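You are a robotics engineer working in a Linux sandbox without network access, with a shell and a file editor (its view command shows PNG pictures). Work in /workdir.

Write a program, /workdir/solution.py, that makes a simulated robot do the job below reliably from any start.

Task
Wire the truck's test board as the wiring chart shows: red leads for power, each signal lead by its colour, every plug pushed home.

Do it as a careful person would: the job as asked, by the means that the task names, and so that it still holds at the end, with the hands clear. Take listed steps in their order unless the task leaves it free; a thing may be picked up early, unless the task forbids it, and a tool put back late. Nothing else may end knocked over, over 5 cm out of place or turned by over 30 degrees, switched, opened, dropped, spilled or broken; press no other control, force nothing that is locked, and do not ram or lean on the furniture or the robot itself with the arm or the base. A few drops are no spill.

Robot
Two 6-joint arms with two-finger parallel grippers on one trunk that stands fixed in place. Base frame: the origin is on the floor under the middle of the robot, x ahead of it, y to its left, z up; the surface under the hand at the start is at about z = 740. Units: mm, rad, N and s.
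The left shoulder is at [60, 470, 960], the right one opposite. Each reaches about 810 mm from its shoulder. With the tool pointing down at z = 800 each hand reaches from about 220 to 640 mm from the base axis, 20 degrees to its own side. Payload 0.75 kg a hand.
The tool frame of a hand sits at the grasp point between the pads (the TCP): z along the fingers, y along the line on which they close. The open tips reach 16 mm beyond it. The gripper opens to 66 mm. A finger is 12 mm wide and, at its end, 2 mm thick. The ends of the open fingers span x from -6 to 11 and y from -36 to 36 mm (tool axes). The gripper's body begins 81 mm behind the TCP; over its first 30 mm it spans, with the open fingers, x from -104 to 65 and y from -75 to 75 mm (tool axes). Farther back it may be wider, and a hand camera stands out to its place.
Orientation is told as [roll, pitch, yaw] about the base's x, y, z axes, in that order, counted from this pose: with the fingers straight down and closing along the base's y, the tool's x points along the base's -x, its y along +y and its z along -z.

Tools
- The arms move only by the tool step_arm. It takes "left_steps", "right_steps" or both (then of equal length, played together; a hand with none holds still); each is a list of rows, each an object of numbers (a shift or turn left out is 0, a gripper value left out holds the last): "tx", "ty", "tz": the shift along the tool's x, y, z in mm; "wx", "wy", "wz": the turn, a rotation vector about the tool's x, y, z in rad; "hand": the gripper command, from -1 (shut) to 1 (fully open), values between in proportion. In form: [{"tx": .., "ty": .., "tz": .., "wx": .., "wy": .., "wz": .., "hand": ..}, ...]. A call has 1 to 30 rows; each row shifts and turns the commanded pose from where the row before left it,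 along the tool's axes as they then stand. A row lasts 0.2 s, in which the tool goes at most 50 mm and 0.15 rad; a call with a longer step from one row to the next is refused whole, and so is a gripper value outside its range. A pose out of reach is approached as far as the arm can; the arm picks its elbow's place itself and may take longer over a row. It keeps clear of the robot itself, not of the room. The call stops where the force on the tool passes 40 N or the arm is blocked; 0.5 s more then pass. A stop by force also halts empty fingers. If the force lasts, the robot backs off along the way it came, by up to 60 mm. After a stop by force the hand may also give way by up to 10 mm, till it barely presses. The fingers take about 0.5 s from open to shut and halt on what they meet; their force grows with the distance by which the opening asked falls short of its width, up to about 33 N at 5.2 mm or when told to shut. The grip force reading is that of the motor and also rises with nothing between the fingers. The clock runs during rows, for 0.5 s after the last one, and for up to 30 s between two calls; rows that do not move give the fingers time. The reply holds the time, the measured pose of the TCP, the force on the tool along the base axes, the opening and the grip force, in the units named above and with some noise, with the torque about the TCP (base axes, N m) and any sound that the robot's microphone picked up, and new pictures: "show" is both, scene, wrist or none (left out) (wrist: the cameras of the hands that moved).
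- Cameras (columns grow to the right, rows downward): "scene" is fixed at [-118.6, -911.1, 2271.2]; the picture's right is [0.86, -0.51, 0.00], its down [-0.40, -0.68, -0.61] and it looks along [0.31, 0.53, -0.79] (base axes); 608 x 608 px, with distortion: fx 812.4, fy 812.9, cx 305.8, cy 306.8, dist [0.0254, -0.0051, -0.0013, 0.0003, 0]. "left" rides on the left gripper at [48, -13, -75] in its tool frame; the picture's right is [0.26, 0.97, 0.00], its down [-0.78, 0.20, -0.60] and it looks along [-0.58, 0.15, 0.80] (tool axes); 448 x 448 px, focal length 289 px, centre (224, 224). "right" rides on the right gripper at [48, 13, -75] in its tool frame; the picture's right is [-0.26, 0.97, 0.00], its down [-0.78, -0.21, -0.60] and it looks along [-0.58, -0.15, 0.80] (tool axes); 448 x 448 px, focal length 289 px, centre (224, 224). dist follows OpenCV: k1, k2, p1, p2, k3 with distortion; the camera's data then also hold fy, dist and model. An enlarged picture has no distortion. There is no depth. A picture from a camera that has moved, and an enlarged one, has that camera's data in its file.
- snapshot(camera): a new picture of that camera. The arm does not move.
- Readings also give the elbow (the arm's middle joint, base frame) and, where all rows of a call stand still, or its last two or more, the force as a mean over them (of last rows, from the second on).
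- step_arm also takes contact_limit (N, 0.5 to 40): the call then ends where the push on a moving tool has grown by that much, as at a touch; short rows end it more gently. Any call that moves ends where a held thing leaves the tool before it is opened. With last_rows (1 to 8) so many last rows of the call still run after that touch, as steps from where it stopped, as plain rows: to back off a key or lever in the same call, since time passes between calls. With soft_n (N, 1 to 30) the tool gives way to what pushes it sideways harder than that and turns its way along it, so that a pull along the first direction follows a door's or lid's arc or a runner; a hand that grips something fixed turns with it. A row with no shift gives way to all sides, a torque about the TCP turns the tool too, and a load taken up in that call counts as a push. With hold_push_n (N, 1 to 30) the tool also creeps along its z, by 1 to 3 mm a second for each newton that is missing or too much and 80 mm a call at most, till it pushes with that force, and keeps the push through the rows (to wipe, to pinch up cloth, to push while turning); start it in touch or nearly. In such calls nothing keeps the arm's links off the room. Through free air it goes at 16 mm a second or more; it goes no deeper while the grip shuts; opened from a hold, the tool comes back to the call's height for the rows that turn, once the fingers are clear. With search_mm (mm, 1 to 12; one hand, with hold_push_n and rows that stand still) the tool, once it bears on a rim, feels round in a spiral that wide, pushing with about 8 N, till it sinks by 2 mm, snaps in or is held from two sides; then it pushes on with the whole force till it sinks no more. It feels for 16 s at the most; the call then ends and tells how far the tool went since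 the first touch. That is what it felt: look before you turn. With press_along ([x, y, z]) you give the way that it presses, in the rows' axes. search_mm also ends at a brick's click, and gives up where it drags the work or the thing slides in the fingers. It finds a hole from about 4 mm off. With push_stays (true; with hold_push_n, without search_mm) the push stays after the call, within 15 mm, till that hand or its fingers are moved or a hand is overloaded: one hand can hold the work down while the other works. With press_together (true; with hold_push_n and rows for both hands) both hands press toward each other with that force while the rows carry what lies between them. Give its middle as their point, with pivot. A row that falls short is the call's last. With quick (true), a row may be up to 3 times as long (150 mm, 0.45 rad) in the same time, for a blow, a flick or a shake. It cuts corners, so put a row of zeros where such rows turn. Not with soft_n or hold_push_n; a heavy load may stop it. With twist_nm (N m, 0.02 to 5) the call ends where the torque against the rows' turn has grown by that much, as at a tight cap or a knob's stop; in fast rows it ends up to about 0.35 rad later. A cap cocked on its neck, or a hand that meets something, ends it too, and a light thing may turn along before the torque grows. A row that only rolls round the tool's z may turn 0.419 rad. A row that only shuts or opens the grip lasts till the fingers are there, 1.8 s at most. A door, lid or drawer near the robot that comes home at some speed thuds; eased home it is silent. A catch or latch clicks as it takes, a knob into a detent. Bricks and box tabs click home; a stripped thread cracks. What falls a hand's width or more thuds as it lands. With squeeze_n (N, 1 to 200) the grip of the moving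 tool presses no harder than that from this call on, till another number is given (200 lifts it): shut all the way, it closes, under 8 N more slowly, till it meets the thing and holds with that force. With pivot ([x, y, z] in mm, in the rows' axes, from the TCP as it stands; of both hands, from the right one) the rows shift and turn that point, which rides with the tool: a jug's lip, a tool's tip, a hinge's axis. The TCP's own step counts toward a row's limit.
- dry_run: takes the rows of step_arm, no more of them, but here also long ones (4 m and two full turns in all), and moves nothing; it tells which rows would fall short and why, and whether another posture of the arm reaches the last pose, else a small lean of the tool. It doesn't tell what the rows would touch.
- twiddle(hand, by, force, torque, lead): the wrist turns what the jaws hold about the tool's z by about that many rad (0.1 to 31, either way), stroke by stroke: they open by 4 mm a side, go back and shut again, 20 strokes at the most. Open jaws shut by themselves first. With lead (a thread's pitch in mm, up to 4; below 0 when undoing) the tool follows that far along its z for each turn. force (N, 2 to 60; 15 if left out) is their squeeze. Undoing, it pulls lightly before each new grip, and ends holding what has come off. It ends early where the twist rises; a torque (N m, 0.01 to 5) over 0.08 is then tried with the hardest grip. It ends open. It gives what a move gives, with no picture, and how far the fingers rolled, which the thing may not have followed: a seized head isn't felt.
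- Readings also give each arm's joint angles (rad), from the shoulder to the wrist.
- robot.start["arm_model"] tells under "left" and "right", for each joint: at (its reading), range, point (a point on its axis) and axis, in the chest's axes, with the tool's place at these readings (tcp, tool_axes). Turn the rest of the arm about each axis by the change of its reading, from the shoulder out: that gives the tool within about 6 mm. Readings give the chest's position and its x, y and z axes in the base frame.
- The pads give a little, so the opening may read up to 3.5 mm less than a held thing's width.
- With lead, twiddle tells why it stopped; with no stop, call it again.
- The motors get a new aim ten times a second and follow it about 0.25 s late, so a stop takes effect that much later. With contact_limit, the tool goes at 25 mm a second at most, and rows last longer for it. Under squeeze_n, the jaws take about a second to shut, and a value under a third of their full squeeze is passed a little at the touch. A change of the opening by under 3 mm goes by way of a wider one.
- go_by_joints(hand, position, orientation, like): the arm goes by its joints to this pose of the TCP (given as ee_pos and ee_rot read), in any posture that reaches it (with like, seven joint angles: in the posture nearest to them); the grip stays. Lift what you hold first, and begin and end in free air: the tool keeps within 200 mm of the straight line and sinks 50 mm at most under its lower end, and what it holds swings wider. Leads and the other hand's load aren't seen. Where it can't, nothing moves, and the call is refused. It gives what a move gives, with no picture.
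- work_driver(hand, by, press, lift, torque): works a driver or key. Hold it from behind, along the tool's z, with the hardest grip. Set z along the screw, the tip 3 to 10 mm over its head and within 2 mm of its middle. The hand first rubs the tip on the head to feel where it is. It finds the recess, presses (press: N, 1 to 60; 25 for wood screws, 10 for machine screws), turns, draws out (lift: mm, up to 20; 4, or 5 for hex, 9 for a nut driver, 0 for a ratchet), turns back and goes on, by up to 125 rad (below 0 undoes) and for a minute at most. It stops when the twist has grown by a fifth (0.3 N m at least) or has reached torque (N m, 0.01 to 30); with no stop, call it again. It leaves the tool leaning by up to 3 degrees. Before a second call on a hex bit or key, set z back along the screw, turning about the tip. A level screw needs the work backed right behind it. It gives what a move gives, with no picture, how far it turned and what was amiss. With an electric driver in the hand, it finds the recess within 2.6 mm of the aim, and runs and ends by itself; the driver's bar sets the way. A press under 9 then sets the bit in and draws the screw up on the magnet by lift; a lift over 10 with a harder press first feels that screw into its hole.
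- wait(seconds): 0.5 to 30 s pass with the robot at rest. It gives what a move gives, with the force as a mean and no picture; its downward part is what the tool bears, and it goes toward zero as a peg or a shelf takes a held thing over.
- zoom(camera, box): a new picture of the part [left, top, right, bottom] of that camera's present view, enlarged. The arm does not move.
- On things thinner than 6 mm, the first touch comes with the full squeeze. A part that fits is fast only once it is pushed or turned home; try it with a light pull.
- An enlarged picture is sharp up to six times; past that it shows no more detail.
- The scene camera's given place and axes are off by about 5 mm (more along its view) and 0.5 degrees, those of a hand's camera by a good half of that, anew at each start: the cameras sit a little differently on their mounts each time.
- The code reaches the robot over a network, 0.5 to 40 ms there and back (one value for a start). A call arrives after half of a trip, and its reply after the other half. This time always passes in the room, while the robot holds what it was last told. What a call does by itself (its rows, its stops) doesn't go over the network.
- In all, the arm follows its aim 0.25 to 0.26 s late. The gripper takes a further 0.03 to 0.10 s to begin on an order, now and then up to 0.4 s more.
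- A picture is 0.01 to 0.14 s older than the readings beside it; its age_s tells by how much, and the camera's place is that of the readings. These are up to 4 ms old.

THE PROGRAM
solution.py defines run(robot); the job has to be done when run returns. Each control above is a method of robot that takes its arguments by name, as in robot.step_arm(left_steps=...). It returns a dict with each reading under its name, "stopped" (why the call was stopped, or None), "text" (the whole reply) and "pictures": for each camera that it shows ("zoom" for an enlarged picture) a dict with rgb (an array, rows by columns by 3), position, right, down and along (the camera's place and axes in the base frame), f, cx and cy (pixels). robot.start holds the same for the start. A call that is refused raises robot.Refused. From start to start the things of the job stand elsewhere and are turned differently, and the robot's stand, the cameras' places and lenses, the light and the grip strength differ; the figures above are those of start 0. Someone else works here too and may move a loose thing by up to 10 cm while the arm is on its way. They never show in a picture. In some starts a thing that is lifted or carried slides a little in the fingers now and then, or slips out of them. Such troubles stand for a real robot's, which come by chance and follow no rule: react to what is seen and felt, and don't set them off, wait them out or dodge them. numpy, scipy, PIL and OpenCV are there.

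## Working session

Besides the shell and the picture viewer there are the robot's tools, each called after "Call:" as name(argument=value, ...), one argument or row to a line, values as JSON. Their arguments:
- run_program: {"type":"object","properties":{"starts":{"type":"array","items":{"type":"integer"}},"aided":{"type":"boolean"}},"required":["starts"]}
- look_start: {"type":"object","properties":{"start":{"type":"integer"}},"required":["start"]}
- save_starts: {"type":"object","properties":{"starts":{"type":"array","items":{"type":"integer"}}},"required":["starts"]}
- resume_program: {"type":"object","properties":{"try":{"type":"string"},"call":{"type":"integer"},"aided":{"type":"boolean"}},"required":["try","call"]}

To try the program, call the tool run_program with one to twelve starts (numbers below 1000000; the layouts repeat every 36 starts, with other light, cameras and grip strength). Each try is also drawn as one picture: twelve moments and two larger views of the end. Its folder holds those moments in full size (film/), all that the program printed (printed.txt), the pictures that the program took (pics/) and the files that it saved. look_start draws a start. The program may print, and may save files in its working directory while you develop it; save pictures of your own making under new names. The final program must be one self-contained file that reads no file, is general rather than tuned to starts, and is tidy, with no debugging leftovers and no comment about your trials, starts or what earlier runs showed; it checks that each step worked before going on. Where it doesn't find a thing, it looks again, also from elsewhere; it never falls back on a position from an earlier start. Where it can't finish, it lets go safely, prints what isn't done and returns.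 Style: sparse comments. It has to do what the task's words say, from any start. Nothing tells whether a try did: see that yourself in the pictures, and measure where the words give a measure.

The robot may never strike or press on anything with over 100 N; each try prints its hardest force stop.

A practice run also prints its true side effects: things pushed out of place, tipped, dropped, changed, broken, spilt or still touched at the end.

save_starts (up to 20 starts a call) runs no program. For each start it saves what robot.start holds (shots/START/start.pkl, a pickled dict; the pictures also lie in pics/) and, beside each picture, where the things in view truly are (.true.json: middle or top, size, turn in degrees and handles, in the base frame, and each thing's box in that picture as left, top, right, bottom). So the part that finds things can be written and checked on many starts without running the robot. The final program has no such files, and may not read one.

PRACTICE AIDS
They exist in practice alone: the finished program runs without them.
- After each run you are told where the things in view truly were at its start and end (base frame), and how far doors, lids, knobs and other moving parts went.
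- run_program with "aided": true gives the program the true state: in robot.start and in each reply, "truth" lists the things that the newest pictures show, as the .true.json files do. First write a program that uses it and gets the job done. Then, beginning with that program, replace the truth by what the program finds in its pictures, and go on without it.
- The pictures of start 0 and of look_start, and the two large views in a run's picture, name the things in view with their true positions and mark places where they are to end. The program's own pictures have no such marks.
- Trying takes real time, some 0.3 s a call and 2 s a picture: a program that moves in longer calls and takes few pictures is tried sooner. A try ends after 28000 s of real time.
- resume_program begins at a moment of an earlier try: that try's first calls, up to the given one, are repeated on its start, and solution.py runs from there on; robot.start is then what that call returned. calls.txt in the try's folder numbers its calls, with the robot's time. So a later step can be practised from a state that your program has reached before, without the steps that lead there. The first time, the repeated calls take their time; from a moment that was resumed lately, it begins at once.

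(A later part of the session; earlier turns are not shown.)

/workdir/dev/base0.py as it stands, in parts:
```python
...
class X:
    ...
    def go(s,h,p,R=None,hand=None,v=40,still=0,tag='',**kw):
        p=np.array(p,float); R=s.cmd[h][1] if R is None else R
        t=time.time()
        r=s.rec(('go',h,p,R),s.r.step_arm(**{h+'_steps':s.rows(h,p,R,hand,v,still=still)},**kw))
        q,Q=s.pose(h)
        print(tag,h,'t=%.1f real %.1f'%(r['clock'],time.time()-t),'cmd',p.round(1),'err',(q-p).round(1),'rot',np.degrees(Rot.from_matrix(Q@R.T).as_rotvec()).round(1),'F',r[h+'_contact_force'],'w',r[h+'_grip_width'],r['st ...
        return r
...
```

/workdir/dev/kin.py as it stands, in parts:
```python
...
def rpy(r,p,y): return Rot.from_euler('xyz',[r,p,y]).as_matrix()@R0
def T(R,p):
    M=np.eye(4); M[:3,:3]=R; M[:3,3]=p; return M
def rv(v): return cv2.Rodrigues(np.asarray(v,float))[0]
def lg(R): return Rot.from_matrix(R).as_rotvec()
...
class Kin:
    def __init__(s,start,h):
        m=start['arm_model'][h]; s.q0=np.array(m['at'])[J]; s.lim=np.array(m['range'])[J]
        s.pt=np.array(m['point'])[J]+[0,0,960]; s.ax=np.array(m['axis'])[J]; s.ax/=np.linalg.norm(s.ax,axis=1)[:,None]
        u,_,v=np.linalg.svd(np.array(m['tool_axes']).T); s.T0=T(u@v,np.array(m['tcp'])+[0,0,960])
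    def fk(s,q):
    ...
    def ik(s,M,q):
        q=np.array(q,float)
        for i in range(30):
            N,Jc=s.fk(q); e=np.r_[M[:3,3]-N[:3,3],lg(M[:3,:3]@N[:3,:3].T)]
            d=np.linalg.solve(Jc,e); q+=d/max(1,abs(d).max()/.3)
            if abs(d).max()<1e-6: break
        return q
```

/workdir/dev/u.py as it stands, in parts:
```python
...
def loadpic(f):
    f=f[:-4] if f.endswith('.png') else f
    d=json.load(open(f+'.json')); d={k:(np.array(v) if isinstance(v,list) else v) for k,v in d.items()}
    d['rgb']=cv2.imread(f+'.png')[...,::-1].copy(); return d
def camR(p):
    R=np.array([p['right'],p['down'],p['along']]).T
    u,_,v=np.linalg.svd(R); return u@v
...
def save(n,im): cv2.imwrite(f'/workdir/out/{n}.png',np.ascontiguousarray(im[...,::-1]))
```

View /workdir/out/m.png

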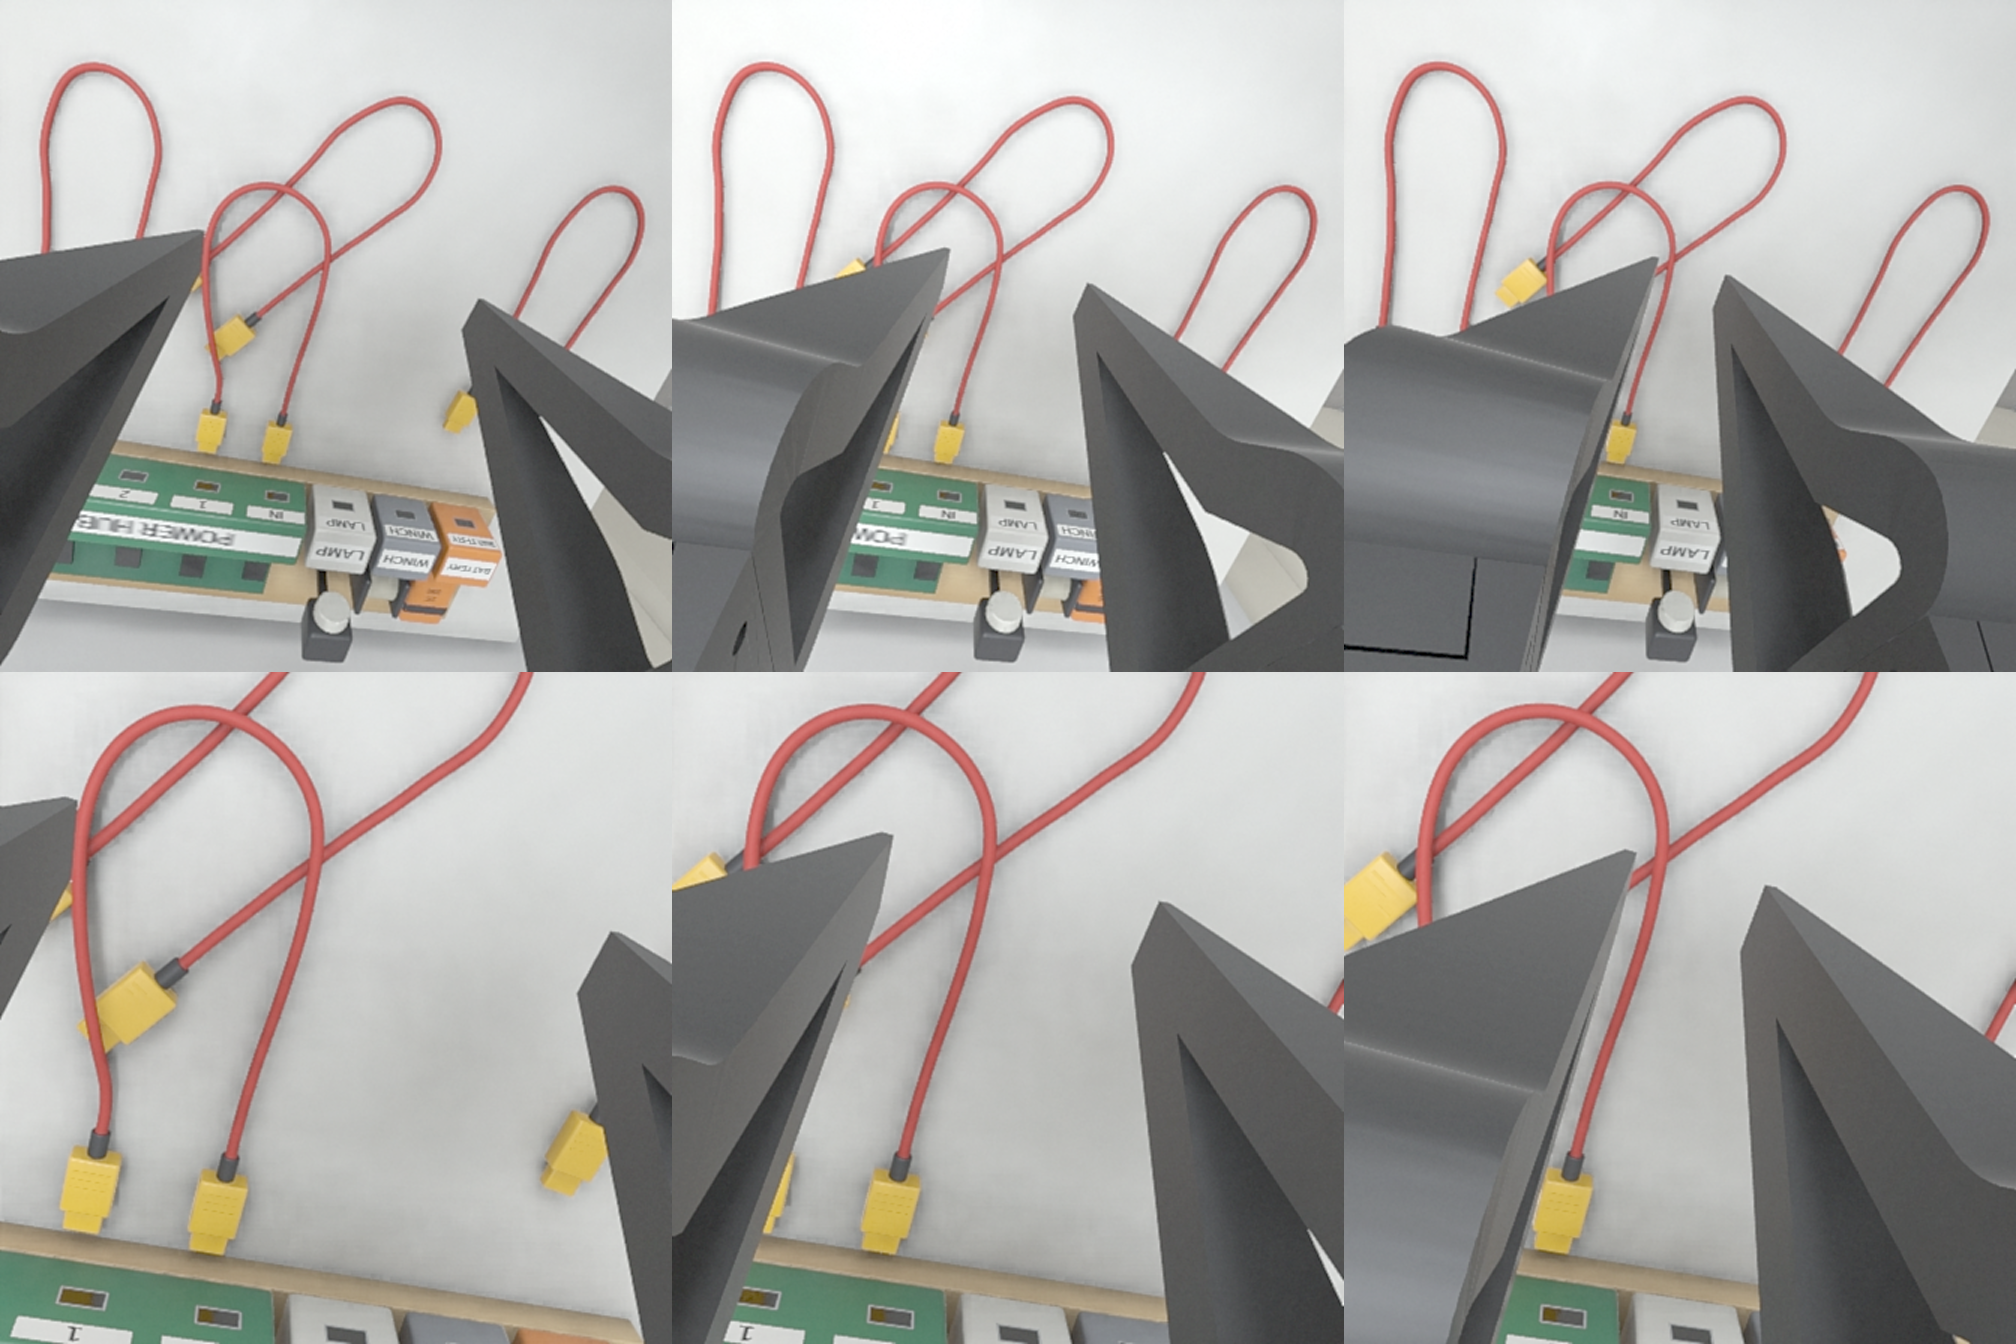

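```bash
cd /workdir; cat > dev/m2.py <<'E'
import sys; sys.path.insert(0,'dev')
from kin import *
np.set_printoptions(precision=4)
for h in('left','right'):
    Rs=[];ts=[]
    for s in range(36):
        d=pickle.load(open(f'shots/{s}/start.pkl','rb')); p=d['pictures'][h]; R=rpy(*d[h+'_ee_rot']); Rs.append(R.T@camR(p)); ts.append(R.T@(p['position']-d[h+'_ee_pos']))
    Rm=Rot.from_matrix(Rs).mean().as_matrix(); print(h,Rm.T,np.mean(ts,0),np.std(ts,0),np.std([lg(r@Rm.T) for r in Rs],0))
    if h=='left': RL=Rm
np.set_printoptions(precision=2)
def tri(obs,sg,f=843.3,c=333.15):
    A=[];b=[]
    for w,(u,v) in obs:
        r=RL@[(u-c)/f,(v-c)/f,1]; r/=np.linalg.norm(r); Pm=np.eye(3)-np.outer(r,r); A.append(Pm); b.append(-Pm@[0,sg*w/2,0])
    x,res,*_=np.linalg.lstsq(np.vstack(A),np.concatenate(b),rcond=None); return x+[48.3,-12.8,-74.5],res
W=[65.9,32.9,15.9]
print('tip+x',tri(zip(W,[(612,260),(490,230),(423,213)]),1),tri(zip(W,[(76,128),(221,163),(292,181)]),-1))
print('tip-x',tri(zip(W,[(578,321),(460,295),(397,279)]),1))
print('outer',tri(zip(W,[(66,125),(211,160),(282,178)]),-1))
print('apex',tri(zip(W,[(642,392),(507,361),(433,345)]),1))
print('knee',tri(zip(W[1:],[(44,390),(201,418)]),-1))
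F=dict(f=432.9,c=336)
print('knee',tri(zip(W,[(10,331),(860-672,366),(1610-1344,379)]),-1,**F),tri(zip(W[1:],[(1225-672,436),(1815-1344,418)]),1,**F))
print('hole',tri(zip(W,[(655,668),(1230-672,640),(1853-1344,615)]),1,**F))
def oninner(u,v,y,cam=np.array([48.3,-12.8,-74.5])):
    r=RL@[(u-336)/432.9,(v-336)/432.9,1]; return cam+r*(y-cam[1])/r[1]
for u,v in[(480,299),(463,330),(496,500),(525,672),(672,540),(672,452)]: print(oninner(u,v,33))
for u,v in[(1087-672,284),(1074-672,318),(1110-672,672),(1225-672,436),(1270-672,445),(1320-672,480),(1343-672,540)]: print(oninner(u,v,16.45))
for u,v in[(1727-1344,275),(1713-1344,310),(1735-1344,672),(1815-1344,418),(1865-1344,430),(1920-1344,470),(1947-1344,540),(1930-1344,615)]: print(oninner(u,v,8))
E
python3 dev/m2.py
```

```text
left [[ 0.2561  0.9666 -0.    ]
 [-0.7756  0.2055 -0.5968]
 [-0.5769  0.1529  0.8024]] [ 48.3168 -12.7853 -74.2805] [0.6248 0.5898 0.222 ] [0.001  0.0014 0.001 ]
right [[-0.256   0.9667  0.    ]
 [-0.7757 -0.2055 -0.5967]
 [-0.5768 -0.1528  0.8025]] [ 48.2527  12.7952 -74.6286] [0.2202 0.347  0.16  ] [0.001  0.0012 0.0009]
tip+x (array([ 3.41,  2.43, 15.98]), array([0.04])) (array([ 3.99,  1.95, 15.41]), array([0.01]))
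tip-x (array([-6.27,  2.1 , 15.62]), array([0.03]))
outer (array([ 3.88,  0.76, 15.79]), array([0.01]))
apex (array([-2.88,  4.07, -1.74]), array([0.04]))
knee (array([ 15.83,  -3.82, -39.9 ]), array([0.01]))
knee (array([ 16.49,  -3.89, -40.65]), array([0.14])) (array([ 22.62,  -1.14, -47.16]), array([0.02]))
hole (array([-14.54,  21.23, -50.09]), array([11.15]))
[ 5.66 33.   11.05]
[-3.56 33.   11.12]
[-12.14  33.   -29.61]
[-18.24  33.   -53.35]
[ 14.24  33.   -50.63]
[ 20.3   33.   -43.79]
[ 6.34 16.45  9.43]
[-2.39 16.45  8.44]
[-12.27  16.45 -56.13]
[ 21.5   16.45 -46.12]
[ 25.44  16.45 -50.34]
[ 27.58  16.45 -55.26]
[ 26.48  16.45 -59.22]
[8.34 8.   6.06]
[-1.29  8.    6.88]
[ -6.49   8.   -58.29]
[ 21.15   8.   -45.43]
[ 26.64   8.   -51.58]
[ 29.64   8.   -57.43]
[ 29.01   8.   -61.69]
[ 25.4   8.  -64.2]
```

```bash
cd /workdir; cat > dev/m3.py <<'E'
import sys; sys.path.insert(0,'dev')
from kin import *
from scipy.optimize import least_squares
from scipy.ndimage import map_coordinates,gaussian_filter1d
RM={'left':np.array([[.2561,.9666,0],[-.7756,.2055,-.5968],[-.5769,.1529,.8024]]).T,'right':np.array([[-.2561,.9666,0],[-.7756,-.2055,-.5968],[-.5769,-.1529,.8024]]).T}
def segs(g,w,h):
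    xa,xb,th,bx,cx,cy,ax=g; S=[]
    far=1 if h=='left' else -1
    for sg in(1,-1):
        f=lambda x,y,z:np.array([x,sg*(w/2+y),z])
        A,B,C=f(xa,0,16),f(xb,0,16),f(xa,th,16); I=f(0,4,-5)
        L=[(C,f(xa+cx*40,th+cy*40,-24))]
        if sg==far or w>30: L+=[(A,B),(B,f(xb+bx*40,0,-24))]
        else: L+=[(A,f(xa+ax*40,0,-24))] if w<14 else []
        for a,b in L:
            for s in np.linspace(.08,.92,10): S.append((a+(b-a)*s,b-a,I))
    return [np.array(x) for x in zip(*S)]
def pr(p,R,t,P):
    q=(P-t)@R; return q[...,:2]/q[...,2:]*p['f']+[p['cx']-.5,p['cy']-.5]
def meas(p,R,t,S,rng):
    uv=pr(p,R,t,S[0]); d=pr(p,R,t,S[0]+.01*S[1])-uv; n=d[:,::-1]*[1,-1]; n/=np.linalg.norm(n,axis=1)[:,None]
    n*=-np.sign(((pr(p,R,t,S[2])-uv)*n).sum(1))[:,None]
    off=np.arange(-rng,rng,.25); Q=uv[:,None]+n[:,None]*off[:,None]; g=p['rgb'].max(2).astype(float)
    pf=gaussian_filter1d(map_coordinates(g,[Q[...,1],Q[...,0]],order=1,mode='nearest'),3,axis=1,order=1); j=pf.argmax(1)
    ok=(pf.max(1)>3)&(uv>5).all(1)&(uv<442).all(1); return uv+n*off[j][:,None],n,ok
d='runs/006_start0/pics/'
O=[('left',65.9,'018'),('left',32.9,'020'),('left',15.9,'022'),('right',65.9,'042'),('right',32.9,'045'),('right',17,'047')]
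O=[(h,w,loadpic(d+f+'_zoom')) for h,w,f in O]
x=np.array([-5,1.3,-.2,.2,.4, 49.5,-15,-74.5,0,0,0, 49,13,-74.5,0,0,0])
def un(x,h):
    k=5 if h=='left' else 11; return [5,*x[:5],.21],rv(x[k+3:k+6])@RM[h],x[k:k+3]
for rng in(30,20,12,6,4,4):
    M=[]
    for h,w,p in O: g,R,t=un(x,h); M.append(meas(p,R,t,segs(g,w,h),rng))
    def res(x):
        r=[]
        for (h,w,p),(m,n,ok) in zip(O,M): g,R,t=un(x,h); r.append(((pr(p,R,t,segs(g,w,h)[0])-m)*n).sum(1)[ok])
        return np.concatenate(r+[x[8:11]*100,x[14:17]*100])
    s=least_squares(res,x,loss='cauchy',f_scale=rng/8,x_scale='jac'); x=s.x; np.set_printoptions(precision=3); print(x,np.median(abs(s.fun)),np.percentile(abs(s.fun),90))
g=un(x,'left')[0]
out={'left':[],'right':[]}
for st in range(36):
  for h in out:
    p=loadpic(f'shots/{st}/pics/000_{h}'); t=np.array([48.3,-12.8 if h=='left' else 12.8,-74.5]); S=segs(g,65.9,h)
    for rng in(20,12,6,3):
        m,n,ok=meas(p,RM[h],t,S,rng); s=least_squares(lambda t:((pr(p,RM[h],t,S[0])-m)*n).sum(1)[ok],t,loss='cauchy',f_scale=rng/8); t=s.x
    out[h].append([*t,np.median(abs(s.fun))])
for h in out: a=np.array(out[h]); print(h,np.median(a,0),a.std(0),a.min(0),a.max(0))
E
python3 dev/m3.py
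```

```text
[ -4.811   1.538  -0.178   0.187   0.454  48.546 -16.566 -74.357  -0.009   0.008  -0.018  44.398  13.299 -72.576   0.018   0.004   0.01 ] 0.5970616206602947 5.519250749447476
[ -5.027   1.341  -0.144   0.198   0.455  49.393 -15.721 -74.192  -0.002  -0.001  -0.013  44.602  12.306 -72.758   0.008   0.002   0.009] 0.3192342252904767 4.5996215356884855
[ -5.014   1.514  -0.138   0.199   0.45   49.568 -15.432 -74.26   -0.001  -0.001  -0.01   44.687  11.962 -72.8     0.006   0.002   0.005] 0.21821660341922544 3.8993887134781593
[ -4.962   1.674  -0.13    0.207   0.434  49.703 -14.809 -74.437   0.004  -0.001  -0.005  44.912  11.437 -72.792   0.002   0.001   0.002] 0.16679123172341878 2.3252922439615236
[ -4.948   1.663  -0.13    0.207   0.434  49.758 -14.749 -74.406   0.004  -0.001  -0.005  44.96   11.32  -72.78    0.002   0.001   0.001] 0.17978816478970103 1.191652291440493
[ -4.93    1.698  -0.13    0.207   0.434  49.786 -14.741 -74.402   0.004  -0.001  -0.005  44.966  11.304 -72.783   0.002   0.001   0.001] 0.06482529492646556 1.0154816167943304
left [ 44.985 -12.971 -73.84    0.282] [2.648 1.81  2.925 0.095] [ 37.927 -18.249 -83.441   0.154] [ 50.208  -9.311 -68.489   0.547]
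right [ 44.946  13.075 -74.315   0.246] [1.869 1.852 2.877 0.122] [ 41.829   8.279 -81.863   0.108] [ 48.643  16.984 -69.431   0.684]
```

```bash
cd /workdir; cat > dev/m4.py <<'E'
import sys; sys.path.insert(0,'dev')
from kin import *
from scipy.optimize import least_squares
RM={'left':np.array([[.2561,.9666,0],[-.7756,.2055,-.5968],[-.5769,.1529,.8024]]).T,'right':np.array([[-.2561,.9666,0],[-.7756,-.2055,-.5968],[-.5769,-.1529,.8024]]).T}
TM={'left':[53.1,-14.7,-74.4],'right':[48.3,11.3,-72.8]}
st=pickle.load(open('shots/0/start.pkl','rb')); V,D=pickle.load(open('out/V2.pkl','rb'))
L=[r for t,r in pickle.load(open('runs/005_start0/log.pkl','rb')) if t[0]=='go' and r['pictures']]
O=[]
for v in V:
    if 'zoom' not in v[4]: continue
    h=v[1]; r=min([r for r in L if h in r['pictures']],key=lambda r:np.linalg.norm(r['pictures'][h]['position']-v[0]['position']))
    K=Kin(st,h); M=T(rpy(*r[h+'_ee_rot']),r[h+'_ee_pos']); q=K.ik(M,np.array(r[h+'_joint angles'])[J])
    O.append((h,K,q,T(v[2],v[3])@np.linalg.inv(T(RM[h],TM[h]))))
del O[11]
def offs(b): return np.array([K.ik(T(rv([0,0,b[3]]),b[:3])@N,q)-q for h,K,q,N in O])
L_=np.array([o[0]=='left' for o in O])
def res(b):
    o=offs(b); W=np.array([1,1,1,.3,.3,.3]); return np.r_[((o[L_]-o[L_].mean(0))*W).ravel(),((o[~L_]-o[~L_].mean(0))*W).ravel(),(b[2]-772)*1,o[:,:3].mean(0)*.1]
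s=least_squares(res,[541,-5,772,0],x_scale=[1,1,1,.001]); print(s.x)
np.set_printoptions(precision=0)
for o,d in zip(O,offs(s.x)): print(o[0],o[2]*1000,d*1000)
E
python3 dev/m4.py
```

```text
[544.95  -1.7  772.     0.01]
left [ 254.  451. 1701.   12.  990.  241.] [ -7.   8. -12. -27.  -5.  28.]
left [ 383.  502. 1610.   12. 1028.  373.] [ -7.   8. -11. -28.  -5.  28.]
left [ 499.  577. 1484.   10. 1079.  489.] [ -7.   8. -12. -28.  -4.  28.]
left [ 601.  683. 1285.    9. 1174.  591.] [ -7.   6.  -8. -30.  -7.  30.]
left [ 691.  803. 1049.    6. 1289.  682.] [ -7.   4.  -5. -29.  -8.  30.]
left [ 773. 1024.  626.    3. 1492.  765.] [ -7.   6.  -9. -29.  -4.  31.]
left [ 796. 1206.  261.    3. 1672.  792.] [ -7.   7. -11. -29.  -4.  29.]
left [ 939.  865. 1171. -581.  873. 1265.] [ -9.   7. -12. -24.  -1.  26.]
left [ 866.  713. 1469. -653.  717. 1316.] [-10.   7. -12. -23.  -5.  24.]
left [ 777.  597. 1694. -726.  586. 1341.] [-10.   8. -14. -23.  -2.  24.]
left [ 675.  497. 1882. -811.  466. 1358.] [-11.   8. -14. -23.  -4.  23.]
right [ 803.  765.  988.    2. 1431.  804.] [ -1.   7.   2.  30. -51.  52.]
right [ 723.  600. 1260.    1. 1307.  725.] [  0.   7. -16.  29. -55.  52.]
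right [ 623.  476. 1463.    2. 1225.  624.] [ -0.   6. -12.  32. -58.  50.]
right [ 509.  373. 1631.    4. 1158.  509.] [  1.   7. -12.  31. -58.  53.]
right [ 384.  289. 1754.    7. 1116.  380.] [  3.   7. -11.  30. -59.  54.]
right [ 236.  240. 1832.   10. 1087.  232.] [  5.   7. -10.  29. -60.  56.]
right [ 323.   57. 2310. -570.  292.  831.] [  1.  11. -13.  53. -59.  31.]
right [ 504.  120. 2214. -683.  396. 1086.] [  1.  10. -14.  47. -56.  38.]
right [ 658.  208. 2087. -711.  500. 1229.] [ -2.   8. -16.  53. -56.  29.]
right [ 782.  310. 1921. -687.  612. 1288.] [ -2.   7. -16.  47. -55.  35.]
right [ 880.  428. 1732. -656.  718. 1316.] [ -5.   6. -17.  49. -55.  32.]
right [ 960.  563. 1494. -610.  843. 1316.] [ -4.   5. -19.  47. -53.  33.]
right [1027.  730. 1184. -562.  997. 1279.] [ -3.   7. -20.  40. -54.  40.]
```

```bash
cd /workdir; cat > dev/p1_core.py <<'E'
"""Wires the test board: finds each lead with the hand cameras, plugs in both ends and checks them.

All places are in the board's frame (mm): the origin is the middle of the row of sockets,
x goes into the board, y to the left and z up.
"""
import cv2
import numpy as np
from scipy.ndimage import gaussian_filter1d
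from scipy.spatial.transform import Rotation

PITCH = 42.0
TABLE = -32.0
TOP = 22.0
HOUSINGS = [(0, 0, (190, 85, 30)), (1, 1, (88, 92, 102)), (2, 2, (175, 175, 168)), (3, 6, (28, 88, 55)),
            (7, 7, (115, 117, 125)), (8, 10, (35, 70, 150)), (11, 11, (100, 42, 130)), (12, 16, (42, 43, 46)),
            (17, 17, (52, 58, 75)), (18, 18, (112, 142, 152)), (19, 19, (150, 38, 40))]
POWER_SOCKETS = 10

SIZE = 448
FOCAL = 288.6
DOWN = np.diag([-1.0, 1.0, -1.0])
TIP_X, TIP_Z = 3.3, 16.0
OPENING = 66.0
JOINTS = [0, 1, 3, 4, 5, 6]
X, Y, Z = np.eye(3)


# ---------------------------------------------------------------- geometry

def turn(vector):
    return cv2.Rodrigues(np.asarray(vector, float))[0]


def turn_of(R):
    return Rotation.from_matrix(R).as_rotvec()


def pose(R, p):
    M = np.eye(4)
    M[:3, :3], M[:3, 3] = R, p
    return M


def inverse(M):
    return pose(M[:3, :3].T, -M[:3, :3].T @ M[:3, 3])


def apply(M, points):
    return np.asarray(points, float) @ M[:3, :3].T + M[:3, 3]


def nudge(M, step):
    """Shifts a pose by step[:3] and turns it about its own origin by step[3:]."""
    return pose(turn(step[3:]) @ M[:3, :3], M[:3, 3] + step[:3])


def gap(A, B):
    """The step that takes pose B to pose A."""
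    return np.r_[A[:3, 3] - B[:3, 3], turn_of(A[:3, :3] @ B[:3, :3].T)]


def shifted(M, by):
    return pose(M[:3, :3], M[:3, 3] + by)


def axes(*columns):
    u, _, v = np.linalg.svd(np.array(columns, float).T)
    return u @ v


def unit(v):
    return v / np.maximum(np.linalg.norm(v, axis=-1, keepdims=True), 1e-9)


def wrap(angle):
    return (angle + np.pi) % (2 * np.pi) - np.pi


def hand_axes(yaw, lean):
    """The fingers point down, leaning by `lean` toward the heading `yaw`."""
    return turn(Z * yaw) @ turn(-Y * lean) @ DOWN


def socket_y(k):
    return (9.5 - k) * PITCH


def sample(image, uv):
    flat = uv.reshape(-1, 2).astype(np.float32)
    count = len(flat)
    grid = np.resize(flat, (count // 1024 + 1, 1024, 2))
    values = cv2.remap(image, grid, None, cv2.INTER_LINEAR, borderValue=(np.nan,) * 3)
    return values.reshape((-1,) + image.shape[2:])[:count].reshape(uv.shape[:-1] + image.shape[2:])


class View:
    """A picture of a hand camera; `cam` is the camera's pose in the board's frame."""

    def __init__(self, picture, arm):
        self.rgb = np.asarray(picture['rgb'], np.float32)
        self.f = picture['f']
        self.centre = np.array([picture['cx'], picture['cy']]) - 0.5
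        self.arm, self.width = arm, arm.width
        self.mount = arm.mount
        self.cam = arm.tool() @ arm.mount
        self.free = self.finger_mask() == 0

    def project(self, points, cam=None):
        cam = self.cam if cam is None else cam
        local = (points - cam[:3, 3]) @ cam[:3, :3]
        return local[..., :2] / np.maximum(local[..., 2:], 1.0) * self.f + self.centre

    def rays(self, uv):
        xy = (np.asarray(uv, float) - self.centre) / self.f
        return np.concatenate([xy, np.ones_like(xy[..., :1])], -1) @ self.cam[:3, :3].T

    def on_level(self, uv, z):
        ray = self.rays(uv)
        return self.cam[:3, 3] + ray * (z - self.cam[2, 3]) / np.minimum(ray[..., 2:], -1e-3)

    def motion(self, points, cam=None):
        """Pixels moved per mm that the points move, as 2 x 3 matrices."""
        cam = self.cam if cam is None else cam
        local = (points - cam[:3, 3]) @ cam[:3, :3]
        depth = np.maximum(local[:, 2, None, None], 1.0)
        return self.f / depth * (cam[:3, :2].T - local[:, :2, None] / depth * cam[:3, 2])

    def finger_mask(self, margin=0.5):
        mask = np.zeros((SIZE, SIZE), np.uint8)
        for side in (1, -1):
            for solid in FINGER:
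                points = finger_points(solid, side, self.width)
                hull = cv2.convexHull(np.round(self.project(points, self.mount) * 8).astype(np.int32))
                cv2.fillConvexPoly(mask, hull, 1, shift=3)
        reach = 2 * int(margin * self.f / 90 + 1) + 1
        return cv2.dilate(mask, cv2.getStructuringElement(cv2.MORPH_ELLIPSE, (reach, reach)))

    def masked(self, image):
        image = image.astype(np.float32)
        image[~self.free] = np.nan
        return image


def strongest(response, offsets):
    """Place and height of each row's peak; the height is zero where there is none."""
    valid = np.isfinite(response).all(1)
    response = np.nan_to_num(response)
    peak = response.argmax(1)
    valid &= (peak > 0) & (peak < response.shape[1] - 1)
    peak = np.clip(peak, 1, response.shape[1] - 2)
    a, b, c = (response[np.arange(len(peak)), peak + k] for k in (-1, 0, 1))
    place = offsets[peak] + 0.5 * (offsets[1] - offsets[0]) * (a - c) / np.minimum(a - 2 * b + c, -1e-6)
    return place, np.where(valid, b, 0.0)


def robust_fit(J, r, noise, prior_mean, prior_info):
    """Solves J x = r with a Gaussian prior, disregarding outliers."""
    x = np.zeros(J.shape[1])
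    for scale in (4.0, 3.0, 2.0, 1.5, 1.5):
        weight = 1 / (1 + ((J @ x - r) / (scale * noise)) ** 2) / noise ** 2
        info = J.T @ (J * weight[:, None])
        x = np.linalg.solve(info + prior_info, J.T @ (weight * r) + prior_info @ prior_mean)
    return x, info, np.abs(J @ x - r) / noise


# ---------------------------------------------------------------- the fingers

# Blade and root of a finger: x from the tip's middle, depth from the gripping face, z.
FINGER = [np.array([[5, 0, 16], [-5, 0, 16], [5, 1.7, 16], [-5, 1.7, 16], [17, 0, -40], [17, 26, -40],
                    [-14.5, 0, -56], [-14.5, 33, -56]], float),
          np.array([[x, y, z] for y in (0, 40) for x, z in
                    ((17, -39), (23, -43), (28, -52), (28, -60), (-14.5, -56))], float)]


def finger_points(points, side, width):
    points = np.asarray(points, float)
    return np.stack([points[..., 0] + TIP_X, side * (points[..., 1] + width / 2), points[..., 2]], -1)


def find_mount(view):
    """Finds the camera's true place on the gripper from the outlines of the open fingers."""
    outline = [((5, 1.7, 16), (11.2, 14.7, -14)), ((5, 0, 16), (-5, 0, 16)), ((-5, 0, 16), (-8.9, 0, -14))]
    points, along, inside = [], [], []
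    for side in (1, -1):
        for ends in outline:
            a, b = finger_points(ends, side, view.width)
            for s in np.linspace(0.1, 0.9, 10):
                points.append(a + s * (b - a))
                along.append(unit(b - a))
                inside.append(finger_points((0, 4, -5), side, view.width))
    points, along, inside = np.array(points), np.array(along), np.array(inside)
    bright = np.minimum(view.rgb.max(2), 130)
    mount = nominal = view.arm.nominal_mount
    zoom = view.f / FOCAL
    for reach in (28, 16, 8, 4, 3):
        uv, motion = view.project(points, mount), view.motion(points, mount)
        normal = unit(np.einsum('nij,nj->ni', motion, along))[:, ::-1] * [1, -1]
        normal *= np.sign(((uv - view.project(inside, mount)) * normal).sum(1))[:, None]
        offsets = np.arange(-reach * zoom, reach * zoom, 0.25)
        profile = sample(bright, uv[:, None] + normal[:, None] * offsets[:, None])
        place, height = strongest(gaussian_filter1d(profile, 4, order=1, mode='nearest'), offsets)
        seen = height > 2
        J = -np.einsum('ni,nij->nj', normal, motion)[seen]
        step, _, misfit = robust_fit(J, place[seen], reach * zoom / 10, nominal[:3, 3] - mount[:3, 3], np.eye(3) / 9)
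        mount = shifted(mount, step)
    return mount, np.sum(misfit < 2.5) / len(points)


# ---------------------------------------------------------------- the board

def board_edges():
    """Short pieces of the edges of labels and holes: middle, half length as a vector, bright side."""
    pieces = []

    def outline(middle, u, v, sign):
        for across, along in ((u, v), (-u, v), (v, u), (-v, u)):
            count = max(1, round(np.linalg.norm(along) / 3.5))
            for s in (np.arange(count) + 0.5) / count * 2 - 1:
                pieces.append((middle + across + s * along, 0.8 * along / count, sign * unit(across)))

    for first, last, colour in HOUSINGS:
        if min(colour) < 150:
            middle = (socket_y(first) + socket_y(last)) / 2
            outline(np.array([15.27, middle, 22.25]), 7.15 * X, (16.58 + (last - first) * PITCH / 2) * Y, -1)
        for k in range(first, last + 1):
            hole = socket_y(k) * Y
            if min(colour) < 150:
                outline(hole + 15.15 * Z, 4.06 * Z, 16.58 * Y, -1)
            if k < POWER_SOCKETS:
                outline(hole, 3.21 * Z, 6.56 * Y, 1)
            else:
                for angle in np.arange(6) * np.pi / 3:
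                    out = np.cos(angle) * Z + np.sin(angle) * Y
                    pieces.append((hole + 2.12 * out, 0.4 * np.cross(X, out), out))
    return [np.array(column) for column in zip(*pieces)]


def board_colours():
    points, colours = [], []
    for first, last, colour in HOUSINGS:
        for y in np.arange(socket_y(last) - 14, socket_y(first) + 15, 7.0):
            for z in (-11, -5, 5, 15):
                points.append((0, y, z))
                colours.append((150, 150, 150) if z > 11 else colour)
            for x in (2, 12, 19, 27):
                points.append((x, y, TOP))
                colours.append((185, 185, 185) if 8 < x < 22 else colour)
            points += [(1, y, -25), (-12, y, TABLE)]
            colours += [(115, 92, 58), (140, 140, 136)]
    return np.array(points, float), np.array(colours, np.float32)


EDGE_AT, EDGE_HALF, EDGE_BRIGHT = board_edges()
PAINT_AT, PAINT = board_colours()


def best_of(score, cov, first, rounds, rng):
    """Random search for the best step within a Gaussian spread; returns the step and its score."""
    root = np.linalg.cholesky(cov)
    tries = rng.normal(size=(first, len(cov)))
    tries[0] = 0
    values = np.zeros(0)
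    for k in range(rounds + 1):
        fresh = tries[len(values):]
        values = np.r_[values, score(fresh @ root.T) - 0.004 * (fresh ** 2).sum(1)]
        order = np.argsort(-values)[:12]
        tries, values = tries[order], values[order]
        if k < rounds:
            spread = 0.35 * 0.7 ** k * rng.uniform(0.2, 1.5, (600, 1))
            tries = np.vstack([tries, np.repeat(tries, 50, 0) + spread * rng.normal(size=(600, len(cov)))])
    return root @ tries[0], values[0]


def match_colours(view, cov):
    """Rough camera pose from the row of coloured housings."""
    scale = view.f / np.linalg.norm(view.cam[[0, 2], 3])
    image = view.masked(cv2.GaussianBlur(view.rgb, (0, 0), 2.5 * scale))
    near = np.abs(PAINT_AT[:, 1] - view.cam[1, 3]) < 1.1 * np.linalg.norm(view.cam[[0, 2], 3]) + 60
    points, paint = (PAINT_AT[near] - view.cam[:3, 3]).astype(np.float32), PAINT[near]

    def score(steps):
        out = []
        for part in np.array_split(steps, len(steps) // 500 + 1):
            R = (Rotation.from_rotvec(part[:, 3:]).as_matrix() @ view.cam[:3, :3]).astype(np.float32)
            local = (points - part[:, None, :3].astype(np.float32)) @ R
            seen = sample(image, local[..., :2] / np.maximum(local[..., 2:], 1) * view.f + view.centre)
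            valid = np.isfinite(seen[..., 0]).astype(np.float32)
            seen = np.nan_to_num(seen)
            count = valid.sum(1)[:, None] + 1e-3
            mean_seen, mean_paint = np.ones(len(points), np.float32) @ seen / count, valid @ paint / count
            flat = seen.reshape(len(part), -1)
            both = flat @ paint.ravel() - (count * mean_seen * mean_paint).sum(1)
            own = np.einsum('ij,ij->i', flat, flat) - (count * mean_seen ** 2).sum(1)
            model = valid @ (paint ** 2).sum(1) - (count * mean_paint ** 2).sum(1)
            out.append(both / np.sqrt(np.abs(own * model) + 1) * (count / (count + 25))[:, 0])
        return np.concatenate(out)

    wide = np.sqrt(np.trace(cov[:3, :3])) > 30
    step, value = best_of(score, cov, 20000 if wide else 2000, 8, np.random.default_rng(0))
    return nudge(view.cam, step), value


def edge_responses(view, grey, cam, reach):
    uv = view.project(EDGE_AT, cam)
    chosen = np.flatnonzero(((uv > 2) & (uv < SIZE - 3)).all(1))
    at, half, bright = EDGE_AT[chosen], EDGE_HALF[chosen], EDGE_BRIGHT[chosen]
    motion = view.motion(at, cam)
    normal = unit(np.einsum('nij,nj->ni', motion, half))[:, ::-1] * [1, -1]
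    pull = np.einsum('ni,nij->nj', normal, motion)
    scale = (pull * bright).sum(1)
    pull /= scale[:, None]
    offsets = np.arange(-reach - 0.5, reach + 0.51, 0.1)
    spots = (at[:, None, None] + half[:, None, None] * np.linspace(-1, 1, 5)[:, None, None]
             + bright[:, None, None] * offsets[:, None])
    profile = sample(grey, view.project(spots, cam)).mean(1)
    response = gaussian_filter1d(profile, 2.0, axis=1, order=1, mode='nearest')[:, 5:-5] * 10
    response[np.abs(scale) < 0.5] = np.nan
    J = -np.hstack([pull, np.cross(at - cam[:3, 3], pull)])
    return response, offsets[5:-5], J, np.abs(scale)


def match_edges(view, start, cov):
    """Camera pose from the board's edges: the pose, its information matrix and the share that fits."""
    grey = view.masked(view.rgb.mean(2))
    response, offsets, J, scale = edge_responses(view, grey, start, 6.0)
    usable = np.isfinite(response[:, len(offsets) // 2])
    if usable.sum() < 12:
        return view.cam, np.zeros((6, 6)), 0.0
    votes = gaussian_filter1d(np.clip(np.nan_to_num(response[usable]) / 50, 0, 1), 3.0, axis=1)

    def score(steps):
        index = np.clip(np.round((steps @ J[usable].T - offsets[0]) * 10).astype(int), 0, len(offsets) - 1)
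        return votes[np.arange(len(votes)), index].mean(1)

    limit = np.linalg.inv(np.linalg.inv(cov) + J[usable].T @ J[usable] / usable.sum() / 4.0 ** 2)
    cam = nudge(start, best_of(score, limit, 3000, 8, np.random.default_rng(0))[0])
    for reach in (1.2, 0.8, 0.6, 0.6):
        response, offsets, J, scale = edge_responses(view, grey, cam, reach)
        place, height = strongest(response, offsets)
        seen = height > 15
        noise = np.hypot(0.1, 0.25 / scale[seen]) * reach / 0.6
        step, info, misfit = robust_fit(J[seen], place[seen], noise, gap(view.cam, cam), np.linalg.inv(cov))
        cam = nudge(cam, step)
    good = np.sum(misfit < 1.5)
    return cam, info, good / (np.isfinite(response).all(1).sum() + 8)


class Calibration:
    """Kalman filter for the board's place (x, y, z, yaw) and the joints' reading errors of both arms."""

    def __init__(self):
        self.state = np.r_[500.0, 0.0, 740.0 - TABLE, 0.0, np.zeros(12)]
        joints = [0.012, 0.015, 0.02, 0.05, 0.05, 0.05]
        self.cov = np.diag(np.r_[60.0, 50.0, 3.0, 0.08, joints, joints] ** 2)

    def board(self):
        return pose(turn(Z * self.state[3]), self.state[:3])

    def drift(self, part, travel):
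        """Play and sag change with every move."""
        play = np.array([0.001, 0.001, 0.0015, 0.005, 0.004, 0.005])
        change = play ** 2 * (np.minimum(np.abs(travel) / 0.02, 1) ** 2 * 0.3 + 5 * np.abs(travel))
        self.cov[part, part] += np.diag(change + 1e-8)

    def sensitivity(self, view):
        arm, into = view.arm, inverse(self.board())[:3, :3]
        M, J = arm.forward(arm.q + self.state[arm.part])
        J[:3] += np.cross(J[3:].T, M[:3, :3] @ arm.mount[:3, 3]).T
        H = np.zeros((6, len(self.state)))
        H[:3, arm.part], H[3:, arm.part] = into @ J[:3], into @ J[3:]
        H[:3, :3] = -into
        H[:, 3] = -np.r_[np.cross(Z, view.cam[:3, 3]), Z]
        return H

    def sight(self, view):
        """Places the view by the board in it and learns from that; tells whether the board was found."""
        H = self.sensitivity(view)
        floor = np.diag(np.r_[[0.1] * 3, [0.0007] * 3] ** 2)
        cov = H @ self.cov @ H.T + floor
        start = view.cam
        if np.sqrt(np.trace(cov[:3, :3])) > 9:
            start, view.likeness = match_colours(view, cov)
            if view.likeness < 0.4:
                return False
        cam, info, view.share = match_edges(view, start, cov)
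        if view.share < 0.35:
            return False
        weight = np.linalg.inv(cov)
        before = self.state.copy()
        for _ in range(3):
            miss = gap(cam, view.cam) + H @ (self.state - before)
            self.state = before + self.cov @ H.T @ weight @ miss
            view.cam = view.arm.tool() @ view.arm.mount
        known = weight - weight @ np.linalg.inv(weight + info / 3) @ weight
        self.cov = self.cov - self.cov @ H.T @ known @ H @ self.cov
        view.cam = cam
        return True


# ---------------------------------------------------------------- the arms

class Arm:
    def __init__(self, robot, name, calibration):
        self.robot, self.name, self.calibration = robot, name, calibration
        self.side = 1 if name == 'left' else -1
        self.part = slice(4, 10) if name == 'left' else slice(10, 16)
        model, chest = robot.start['arm_model'][name], np.array(robot.start['chest position'])
        self.q0 = np.array(model['at'])[JOINTS]
        self.limits = np.array(model['range'])[JOINTS]
        self.pivots = np.array(model['point'])[JOINTS] + chest
        self.hinges = unit(np.array(model['axis'])[JOINTS])
        self.tool0 = pose(axes(*model['tool_axes']), model['tcp'] + chest)
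        s = self.side
        self.nominal_mount = pose(axes((0.2561 * s, 0.9666, 0), (-0.7756, 0.2055 * s, -0.5968),
                                       (-0.5769, 0.1529 * s, 0.8024)), (48.3, -12.8 * s, -74.6))
        self.mount = self.nominal_mount
        self.q = self.q0.copy()
        self.take(robot.start)

    def forward(self, q):
        M, hinges, pivots = np.eye(4), [], []
        for hinge, pivot, angle in zip(self.hinges, self.pivots, q - self.q0):
            hinges.append(M[:3, :3] @ hinge)
            pivots.append(apply(M, pivot))
            R = turn(hinge * angle)
            M = M @ pose(R, pivot - R @ pivot)
        M, hinges = M @ self.tool0, np.array(hinges)
        return M, np.vstack([np.cross(hinges, M[:3, 3] - pivots).T, hinges.T])

    def solve(self, target, q):
        """Joint angles for a pose in the base frame, or None."""
        for _ in range(40):
            M, J = self.forward(q)
            step = np.linalg.lstsq(J, gap(target, M), rcond=None)[0]
            q = q + step / max(1.0, np.abs(step).max() / 0.3)
            if np.abs(step).max() < 1e-5:
                return q
        return None

    def set_reading(self, M, guess):
        q = self.solve(M, guess)
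        q = guess if q is None else q
        self.calibration.drift(self.part, q - self.q)
        self.q, self.reading = q, M

    def take(self, reply):
        get = lambda key: np.array(reply[f'{self.name}_{key}'], float)
        self.set_reading(pose(Rotation.from_euler('xyz', get('ee_rot')).as_matrix() @ DOWN, get('ee_pos')),
                         get('joint angles')[JOINTS])
        self.width, self.force = float(get('grip_width')), get('contact_force')
        self.reply = reply

    def tool(self):
        """The true pose of the tool in the board's frame."""
        return inverse(self.calibration.board()) @ self.forward(self.q + self.calibration.state[self.part])[0]

    def joints_for(self, target):
        """The joint readings at which the tool truly stands at `target`, or None if out of reach."""
        M = self.calibration.board() @ target
        out = M[:3, 3] - 200 * M[:3, 2] - self.pivots[1]
        heading = -self.side * np.arctan2(out[1], out[0])
        q = self.solve(M, np.array([heading, 0.5, 1.6, 0.0, 1.1, heading]))
        if q is None:
            return None
        q = q - self.calibration.state[self.part]
        inside = (q > self.limits[:, 0] + 0.04).all() and (q < self.limits[:, 1] - 0.04).all()
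        return q if inside and q[2] > 0.35 else None

    def reading_for(self, target):
        q = self.solve(self.calibration.board() @ target, self.q + self.calibration.state[self.part])
        if q is None:
            q = self.joints_for(target)
            return None if q is None else self.forward(q)[0]
        return self.forward(q - self.calibration.state[self.part])[0]

    def rows(self, poses, speed=45.0):
        """Rows that lead through the poses, which are given as the arm would read them."""
        rows, here = [], self.reading
        for there in poses:
            step = gap(there, here)
            count = int(max(np.linalg.norm(step[:3]) / speed, np.linalg.norm(step[3:]) / 0.13)) + 1
            for k in range(count):
                R = turn(step[3:] * k / count) @ here[:3, :3]
                values = np.r_[R.T @ step[:3], R.T @ step[3:]] / count
                rows.append(dict(zip(('tx', 'ty', 'tz', 'wx', 'wy', 'wz'), values.tolist())))
            here = there
        return rows

    def send(self, rows, **options):
        for first in range(0, len(rows), 30):
            self.take(self.robot.step_arm(**{f'{self.name}_steps': rows[first:first + 30]}, **options))
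            if self.reply['stopped']:
                break
        return self.reply

    def go(self, *targets, speed=45.0, opening=None, rest=0, **options):
        poses = [self.reading_for(target) for target in targets]
        if any(M is None for M in poses):
            return None
        rows = self.rows(poses, speed) + [{'tx': 0.0} for _ in range(rest)]
        if opening is not None:
            rows[0]['hand'] = 2 * opening / OPENING - 1
        return self.send(rows, **options)

    def grip(self, opening, **options):
        return self.send([{'hand': 2 * opening / OPENING - 1}], **options)

    def look(self, box=None):
        if box is None:
            picture = self.robot.snapshot(camera=self.name)['pictures'][self.name]
        else:
            picture = self.robot.zoom(camera=self.name, box=box)['pictures']['zoom']
        return self.view(picture)

    def view(self, picture):
        cam = pose(axes(picture['right'], picture['down'], picture['along']), picture['position'])
        self.set_reading(cam @ inverse(self.nominal_mount), self.q)
        return View(picture, self)

    def look_at(self, point, size):
        """An enlarged picture, `size` pixels of the whole view wide, around a point."""
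        local = apply(inverse(self.tool() @ self.mount), point)
        size = int(np.clip(size, SIZE // 6 + 1, SIZE))
        corner = np.clip(local[:2] / max(local[2], 1.0) * FOCAL + SIZE / 2 - size / 2, 0, SIZE - size)
        left, top = (int(v) for v in corner)
        return self.look([left, top, left + size, top + size])
E
cat > dev/t1.py <<'E'
import sys,time; sys.path.insert(0,'dev')
from u import pickle,save
from p1_core import *
np.set_printoptions(precision=2,suppress=True,linewidth=200)
class Rb: pass
def draw(v,z=1):
    im=cv2.resize(np.clip(v.rgb,0,255).astype(np.uint8),None,fx=z,fy=z,interpolation=cv2.INTER_CUBIC)
    for a,b in zip(v.project(EDGE_AT-EDGE_HALF),v.project(EDGE_AT+EDGE_HALF)):
        if abs(a).max()<2000: cv2.line(im,tuple((((a+.5)*z-.5)*16).astype(int)),tuple((((b+.5)*z-.5)*16).astype(int)),(255,0,255),1,cv2.LINE_AA,4)
    c,_=cv2.findContours(cv2.resize((~v.free).astype(np.uint8),None,fx=z,fy=z),cv2.RETR_LIST,cv2.CHAIN_APPROX_NONE); cv2.drawContours(im,c,-1,(0,255,255),1)
    return im
if __name__=='__main__':
  ims=[]
  for s in range(36):
    r=Rb(); r.start=pickle.load(open(f'shots/{s}/start.pkl','rb')); c=Calibration(); t=time.time(); o=[]
    for h in('left','right'):
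        a=Arm(r,h,c); v=a.view(r.start['pictures'][h]); a.mount,q=find_mount(v); v=a.view(r.start['pictures'][h]); v.share=0
        ok=c.sight(v); o.append(f'{q:.2f} {ok} {v.likeness:.2f} {v.share:.2f}'); ims.append(draw(v))
    print(s,*o,c.state[:3],'%.1f'%np.degrees(c.state[3]),np.sqrt(np.diag(c.cov))[:4],'%.1f'%(time.time()-t))
  save('m',np.vstack([np.hstack(ims[i:i+4]) for i in(0,4,8)]))
E
python3 dev/t1.py
```

```text
0 0.62 True 0.84 0.81 0.85 True 0.87 0.76 [531.02  -3.43 770.66] 0.6 [5.76 6.11 2.67 0.02] 2.2
1 0.42 True 0.85 0.86 0.72 True 0.87 0.74 [523.91 -68.1  769.37] -3.3 [4.94 5.91 2.67 0.03] 2.1
2 0.77 True 0.83 0.38 0.78 True 0.87 0.72 [571.38 -63.48 770.21] -1.8 [6.74 6.6  2.74 0.03] 2.2
3 0.83 True 0.86 0.76 0.77 True 0.87 0.76 [521.8   -9.47 769.97] -0.0 [5.67 6.26 2.68 0.03] 2.4
4 0.48 True 0.86 0.71 0.78 True 0.87 0.72 [504.77   3.42 768.38] 0.6 [6.21 5.84 2.67 0.02] 2.6
5 0.77 False 0.81 0.26 0.62 True 0.83 0.66 [621.73  87.12 774.4 ] -0.9 [8.87 8.44 2.88 0.04] 3.4
6 0.58 True 0.83 0.85 0.72 True 0.86 0.68 [523.36 -18.14 770.89] -0.3 [4.85 5.6  2.66 0.02] 2.1
7 0.65 True 0.85 0.59 0.77 True 0.86 0.82 [538.79  -6.   772.28] 0.6 [6.08 6.86 2.69 0.03] 2.1
8 0.77 True 0.82 0.70 0.75 True 0.87 0.38 [586.55 -67.71 773.43] -1.6 [6.9  7.32 2.78 0.03] 2.1
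9 0.87 True 0.85 0.77 0.62 False 0.88 0.34 [524.97 -53.28 771.62] 0.8 [9.32 9.03 2.85 0.04] 2.5
10 0.90 True 0.86 0.84 0.85 True 0.88 0.79 [529.11 -15.86 771.7 ] -1.6 [4.73 5.59 2.66 0.03] 2.5
11 0.60 True 0.85 0.85 0.73 True 0.88 0.80 [521.22 -20.36 771.45] -2.4 [5.52 5.26 2.67 0.02] 2.1
12 0.83 True 0.84 0.55 0.68 False 0.85 0.26 [579.7   87.81 771.85] -1.9 [16.81  9.27  2.91  0.04] 2.1
13 0.63 True 0.79 0.86 0.72 True 0.88 0.47 [ 575.85 -124.68  771.16] -1.3 [6.02 6.45 2.73 0.03] 2.6
14 0.80 True 0.86 0.73 0.80 True 0.87 0.45 [531.6   -9.58 770.71] -1.0 [7.58 7.63 2.77 0.03] 2.6
15 0.77 True 0.85 0.76 0.72 True 0.87 0.71 [492.88  -5.38 769.08] -4.0 [6.69 6.44 2.71 0.03] 2.3
16 0.67 True 0.86 0.79 0.75 True 0.86 0.78 [532.93 -10.02 770.76] 0.8 [4.9  5.62 2.65 0.02] 2.9
17 0.57 True 0.86 0.85 0.82 True 0.88 0.84 [533.83 -11.77 771.63] -2.0 [5.37 6.   2.67 0.03] 2.9
18 0.73 True 0.85 0.92 0.75 True 0.89 0.81 [482.94 -65.1  772.51] -1.5 [5.41 5.9  2.66 0.03] 2.6
19 0.60 True 0.86 0.88 0.55 True 0.86 0.79 [528.07  -7.68 772.51] -1.5 [5.23 4.99 2.67 0.02] 2.6
20 0.58 True 0.83 0.50 0.60 False 0.84 0.23 [583.87  55.31 771.48] 1.9 [14.58 11.32  2.95  0.04] 2.5
21 0.87 True 0.86 0.66 0.72 True 0.85 0.81 [505.    14.78 768.67] 3.9 [5.86 5.79 2.68 0.03] 2.8
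22 0.65 True 0.82 0.71 0.70 True 0.85 0.45 [544.11  87.13 767.43] -0.8 [6.17 5.09 2.69 0.02] 2.2
23 0.50 False 0.84 0.35 0.60 True 0.83 0.36 [560.42  38.97 770.82] 0.2 [8.21 8.79 2.86 0.04] 3.4
24 0.78 True 0.87 0.40 0.60 True 0.88 0.69 [530.23 -15.38 770.67] 0.4 [8.83 8.89 2.82 0.03] 2.5
25 0.65 False 0.82 0.23 0.67 False 0.83 0.01 [500.   0. 772.] 0.0 [60.   50.    3.    0.08] 3.2
26 0.68 True 0.85 0.64 0.80 True 0.85 0.77 [511.37  -8.09 770.42] -1.7 [6.85 6.97 2.7  0.03] 2.3
27 0.83 True 0.84 0.90 0.82 False 0.86 0.09 [533.77 -13.25 772.06] -0.1 [9.94 7.69 2.83 0.04] 2.1
28 0.77 True 0.85 0.54 0.65 True 0.88 0.64 [567.88 -57.94 769.24] -2.6 [7.35 6.93 2.76 0.03] 2.4
29 0.63 True 0.87 0.75 0.75 True 0.88 0.62 [530.55  -9.39 770.95] 0.4 [7.22 7.3  2.74 0.03] 2.2
30 0.78 True 0.83 0.71 0.72 True 0.88 0.40 [584.73 -59.01 771.3 ] -0.4 [9.09 7.31 2.87 0.03] 2.7
31 0.80 True 0.87 0.84 0.68 True 0.89 0.73 [521.61 -16.73 770.12] -1.3 [4.72 5.51 2.66 0.02] 2.7
32 0.65 True 0.86 0.84 0.75 True 0.88 0.78 [468.61 -22.98 770.98] -2.6 [7.09 6.29 2.64 0.03] 2.6
33 0.80 True 0.85 0.74 0.67 True 0.81 0.69 [504.69  29.86 769.18] 2.2 [6.27 6.98 2.75 0.02] 1.9
34 0.87 True 0.86 0.85 0.53 True 0.87 0.80 [533.54 -60.15 771.82] -0.1 [4.84 5.3  2.66 0.02] 2.2
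35 0.80 True 0.86 0.48 0.78 True 0.86 0.67 [480.5  -26.26 767.04] -4.8 [7.7  7.26 2.74 0.03] 2.4
```

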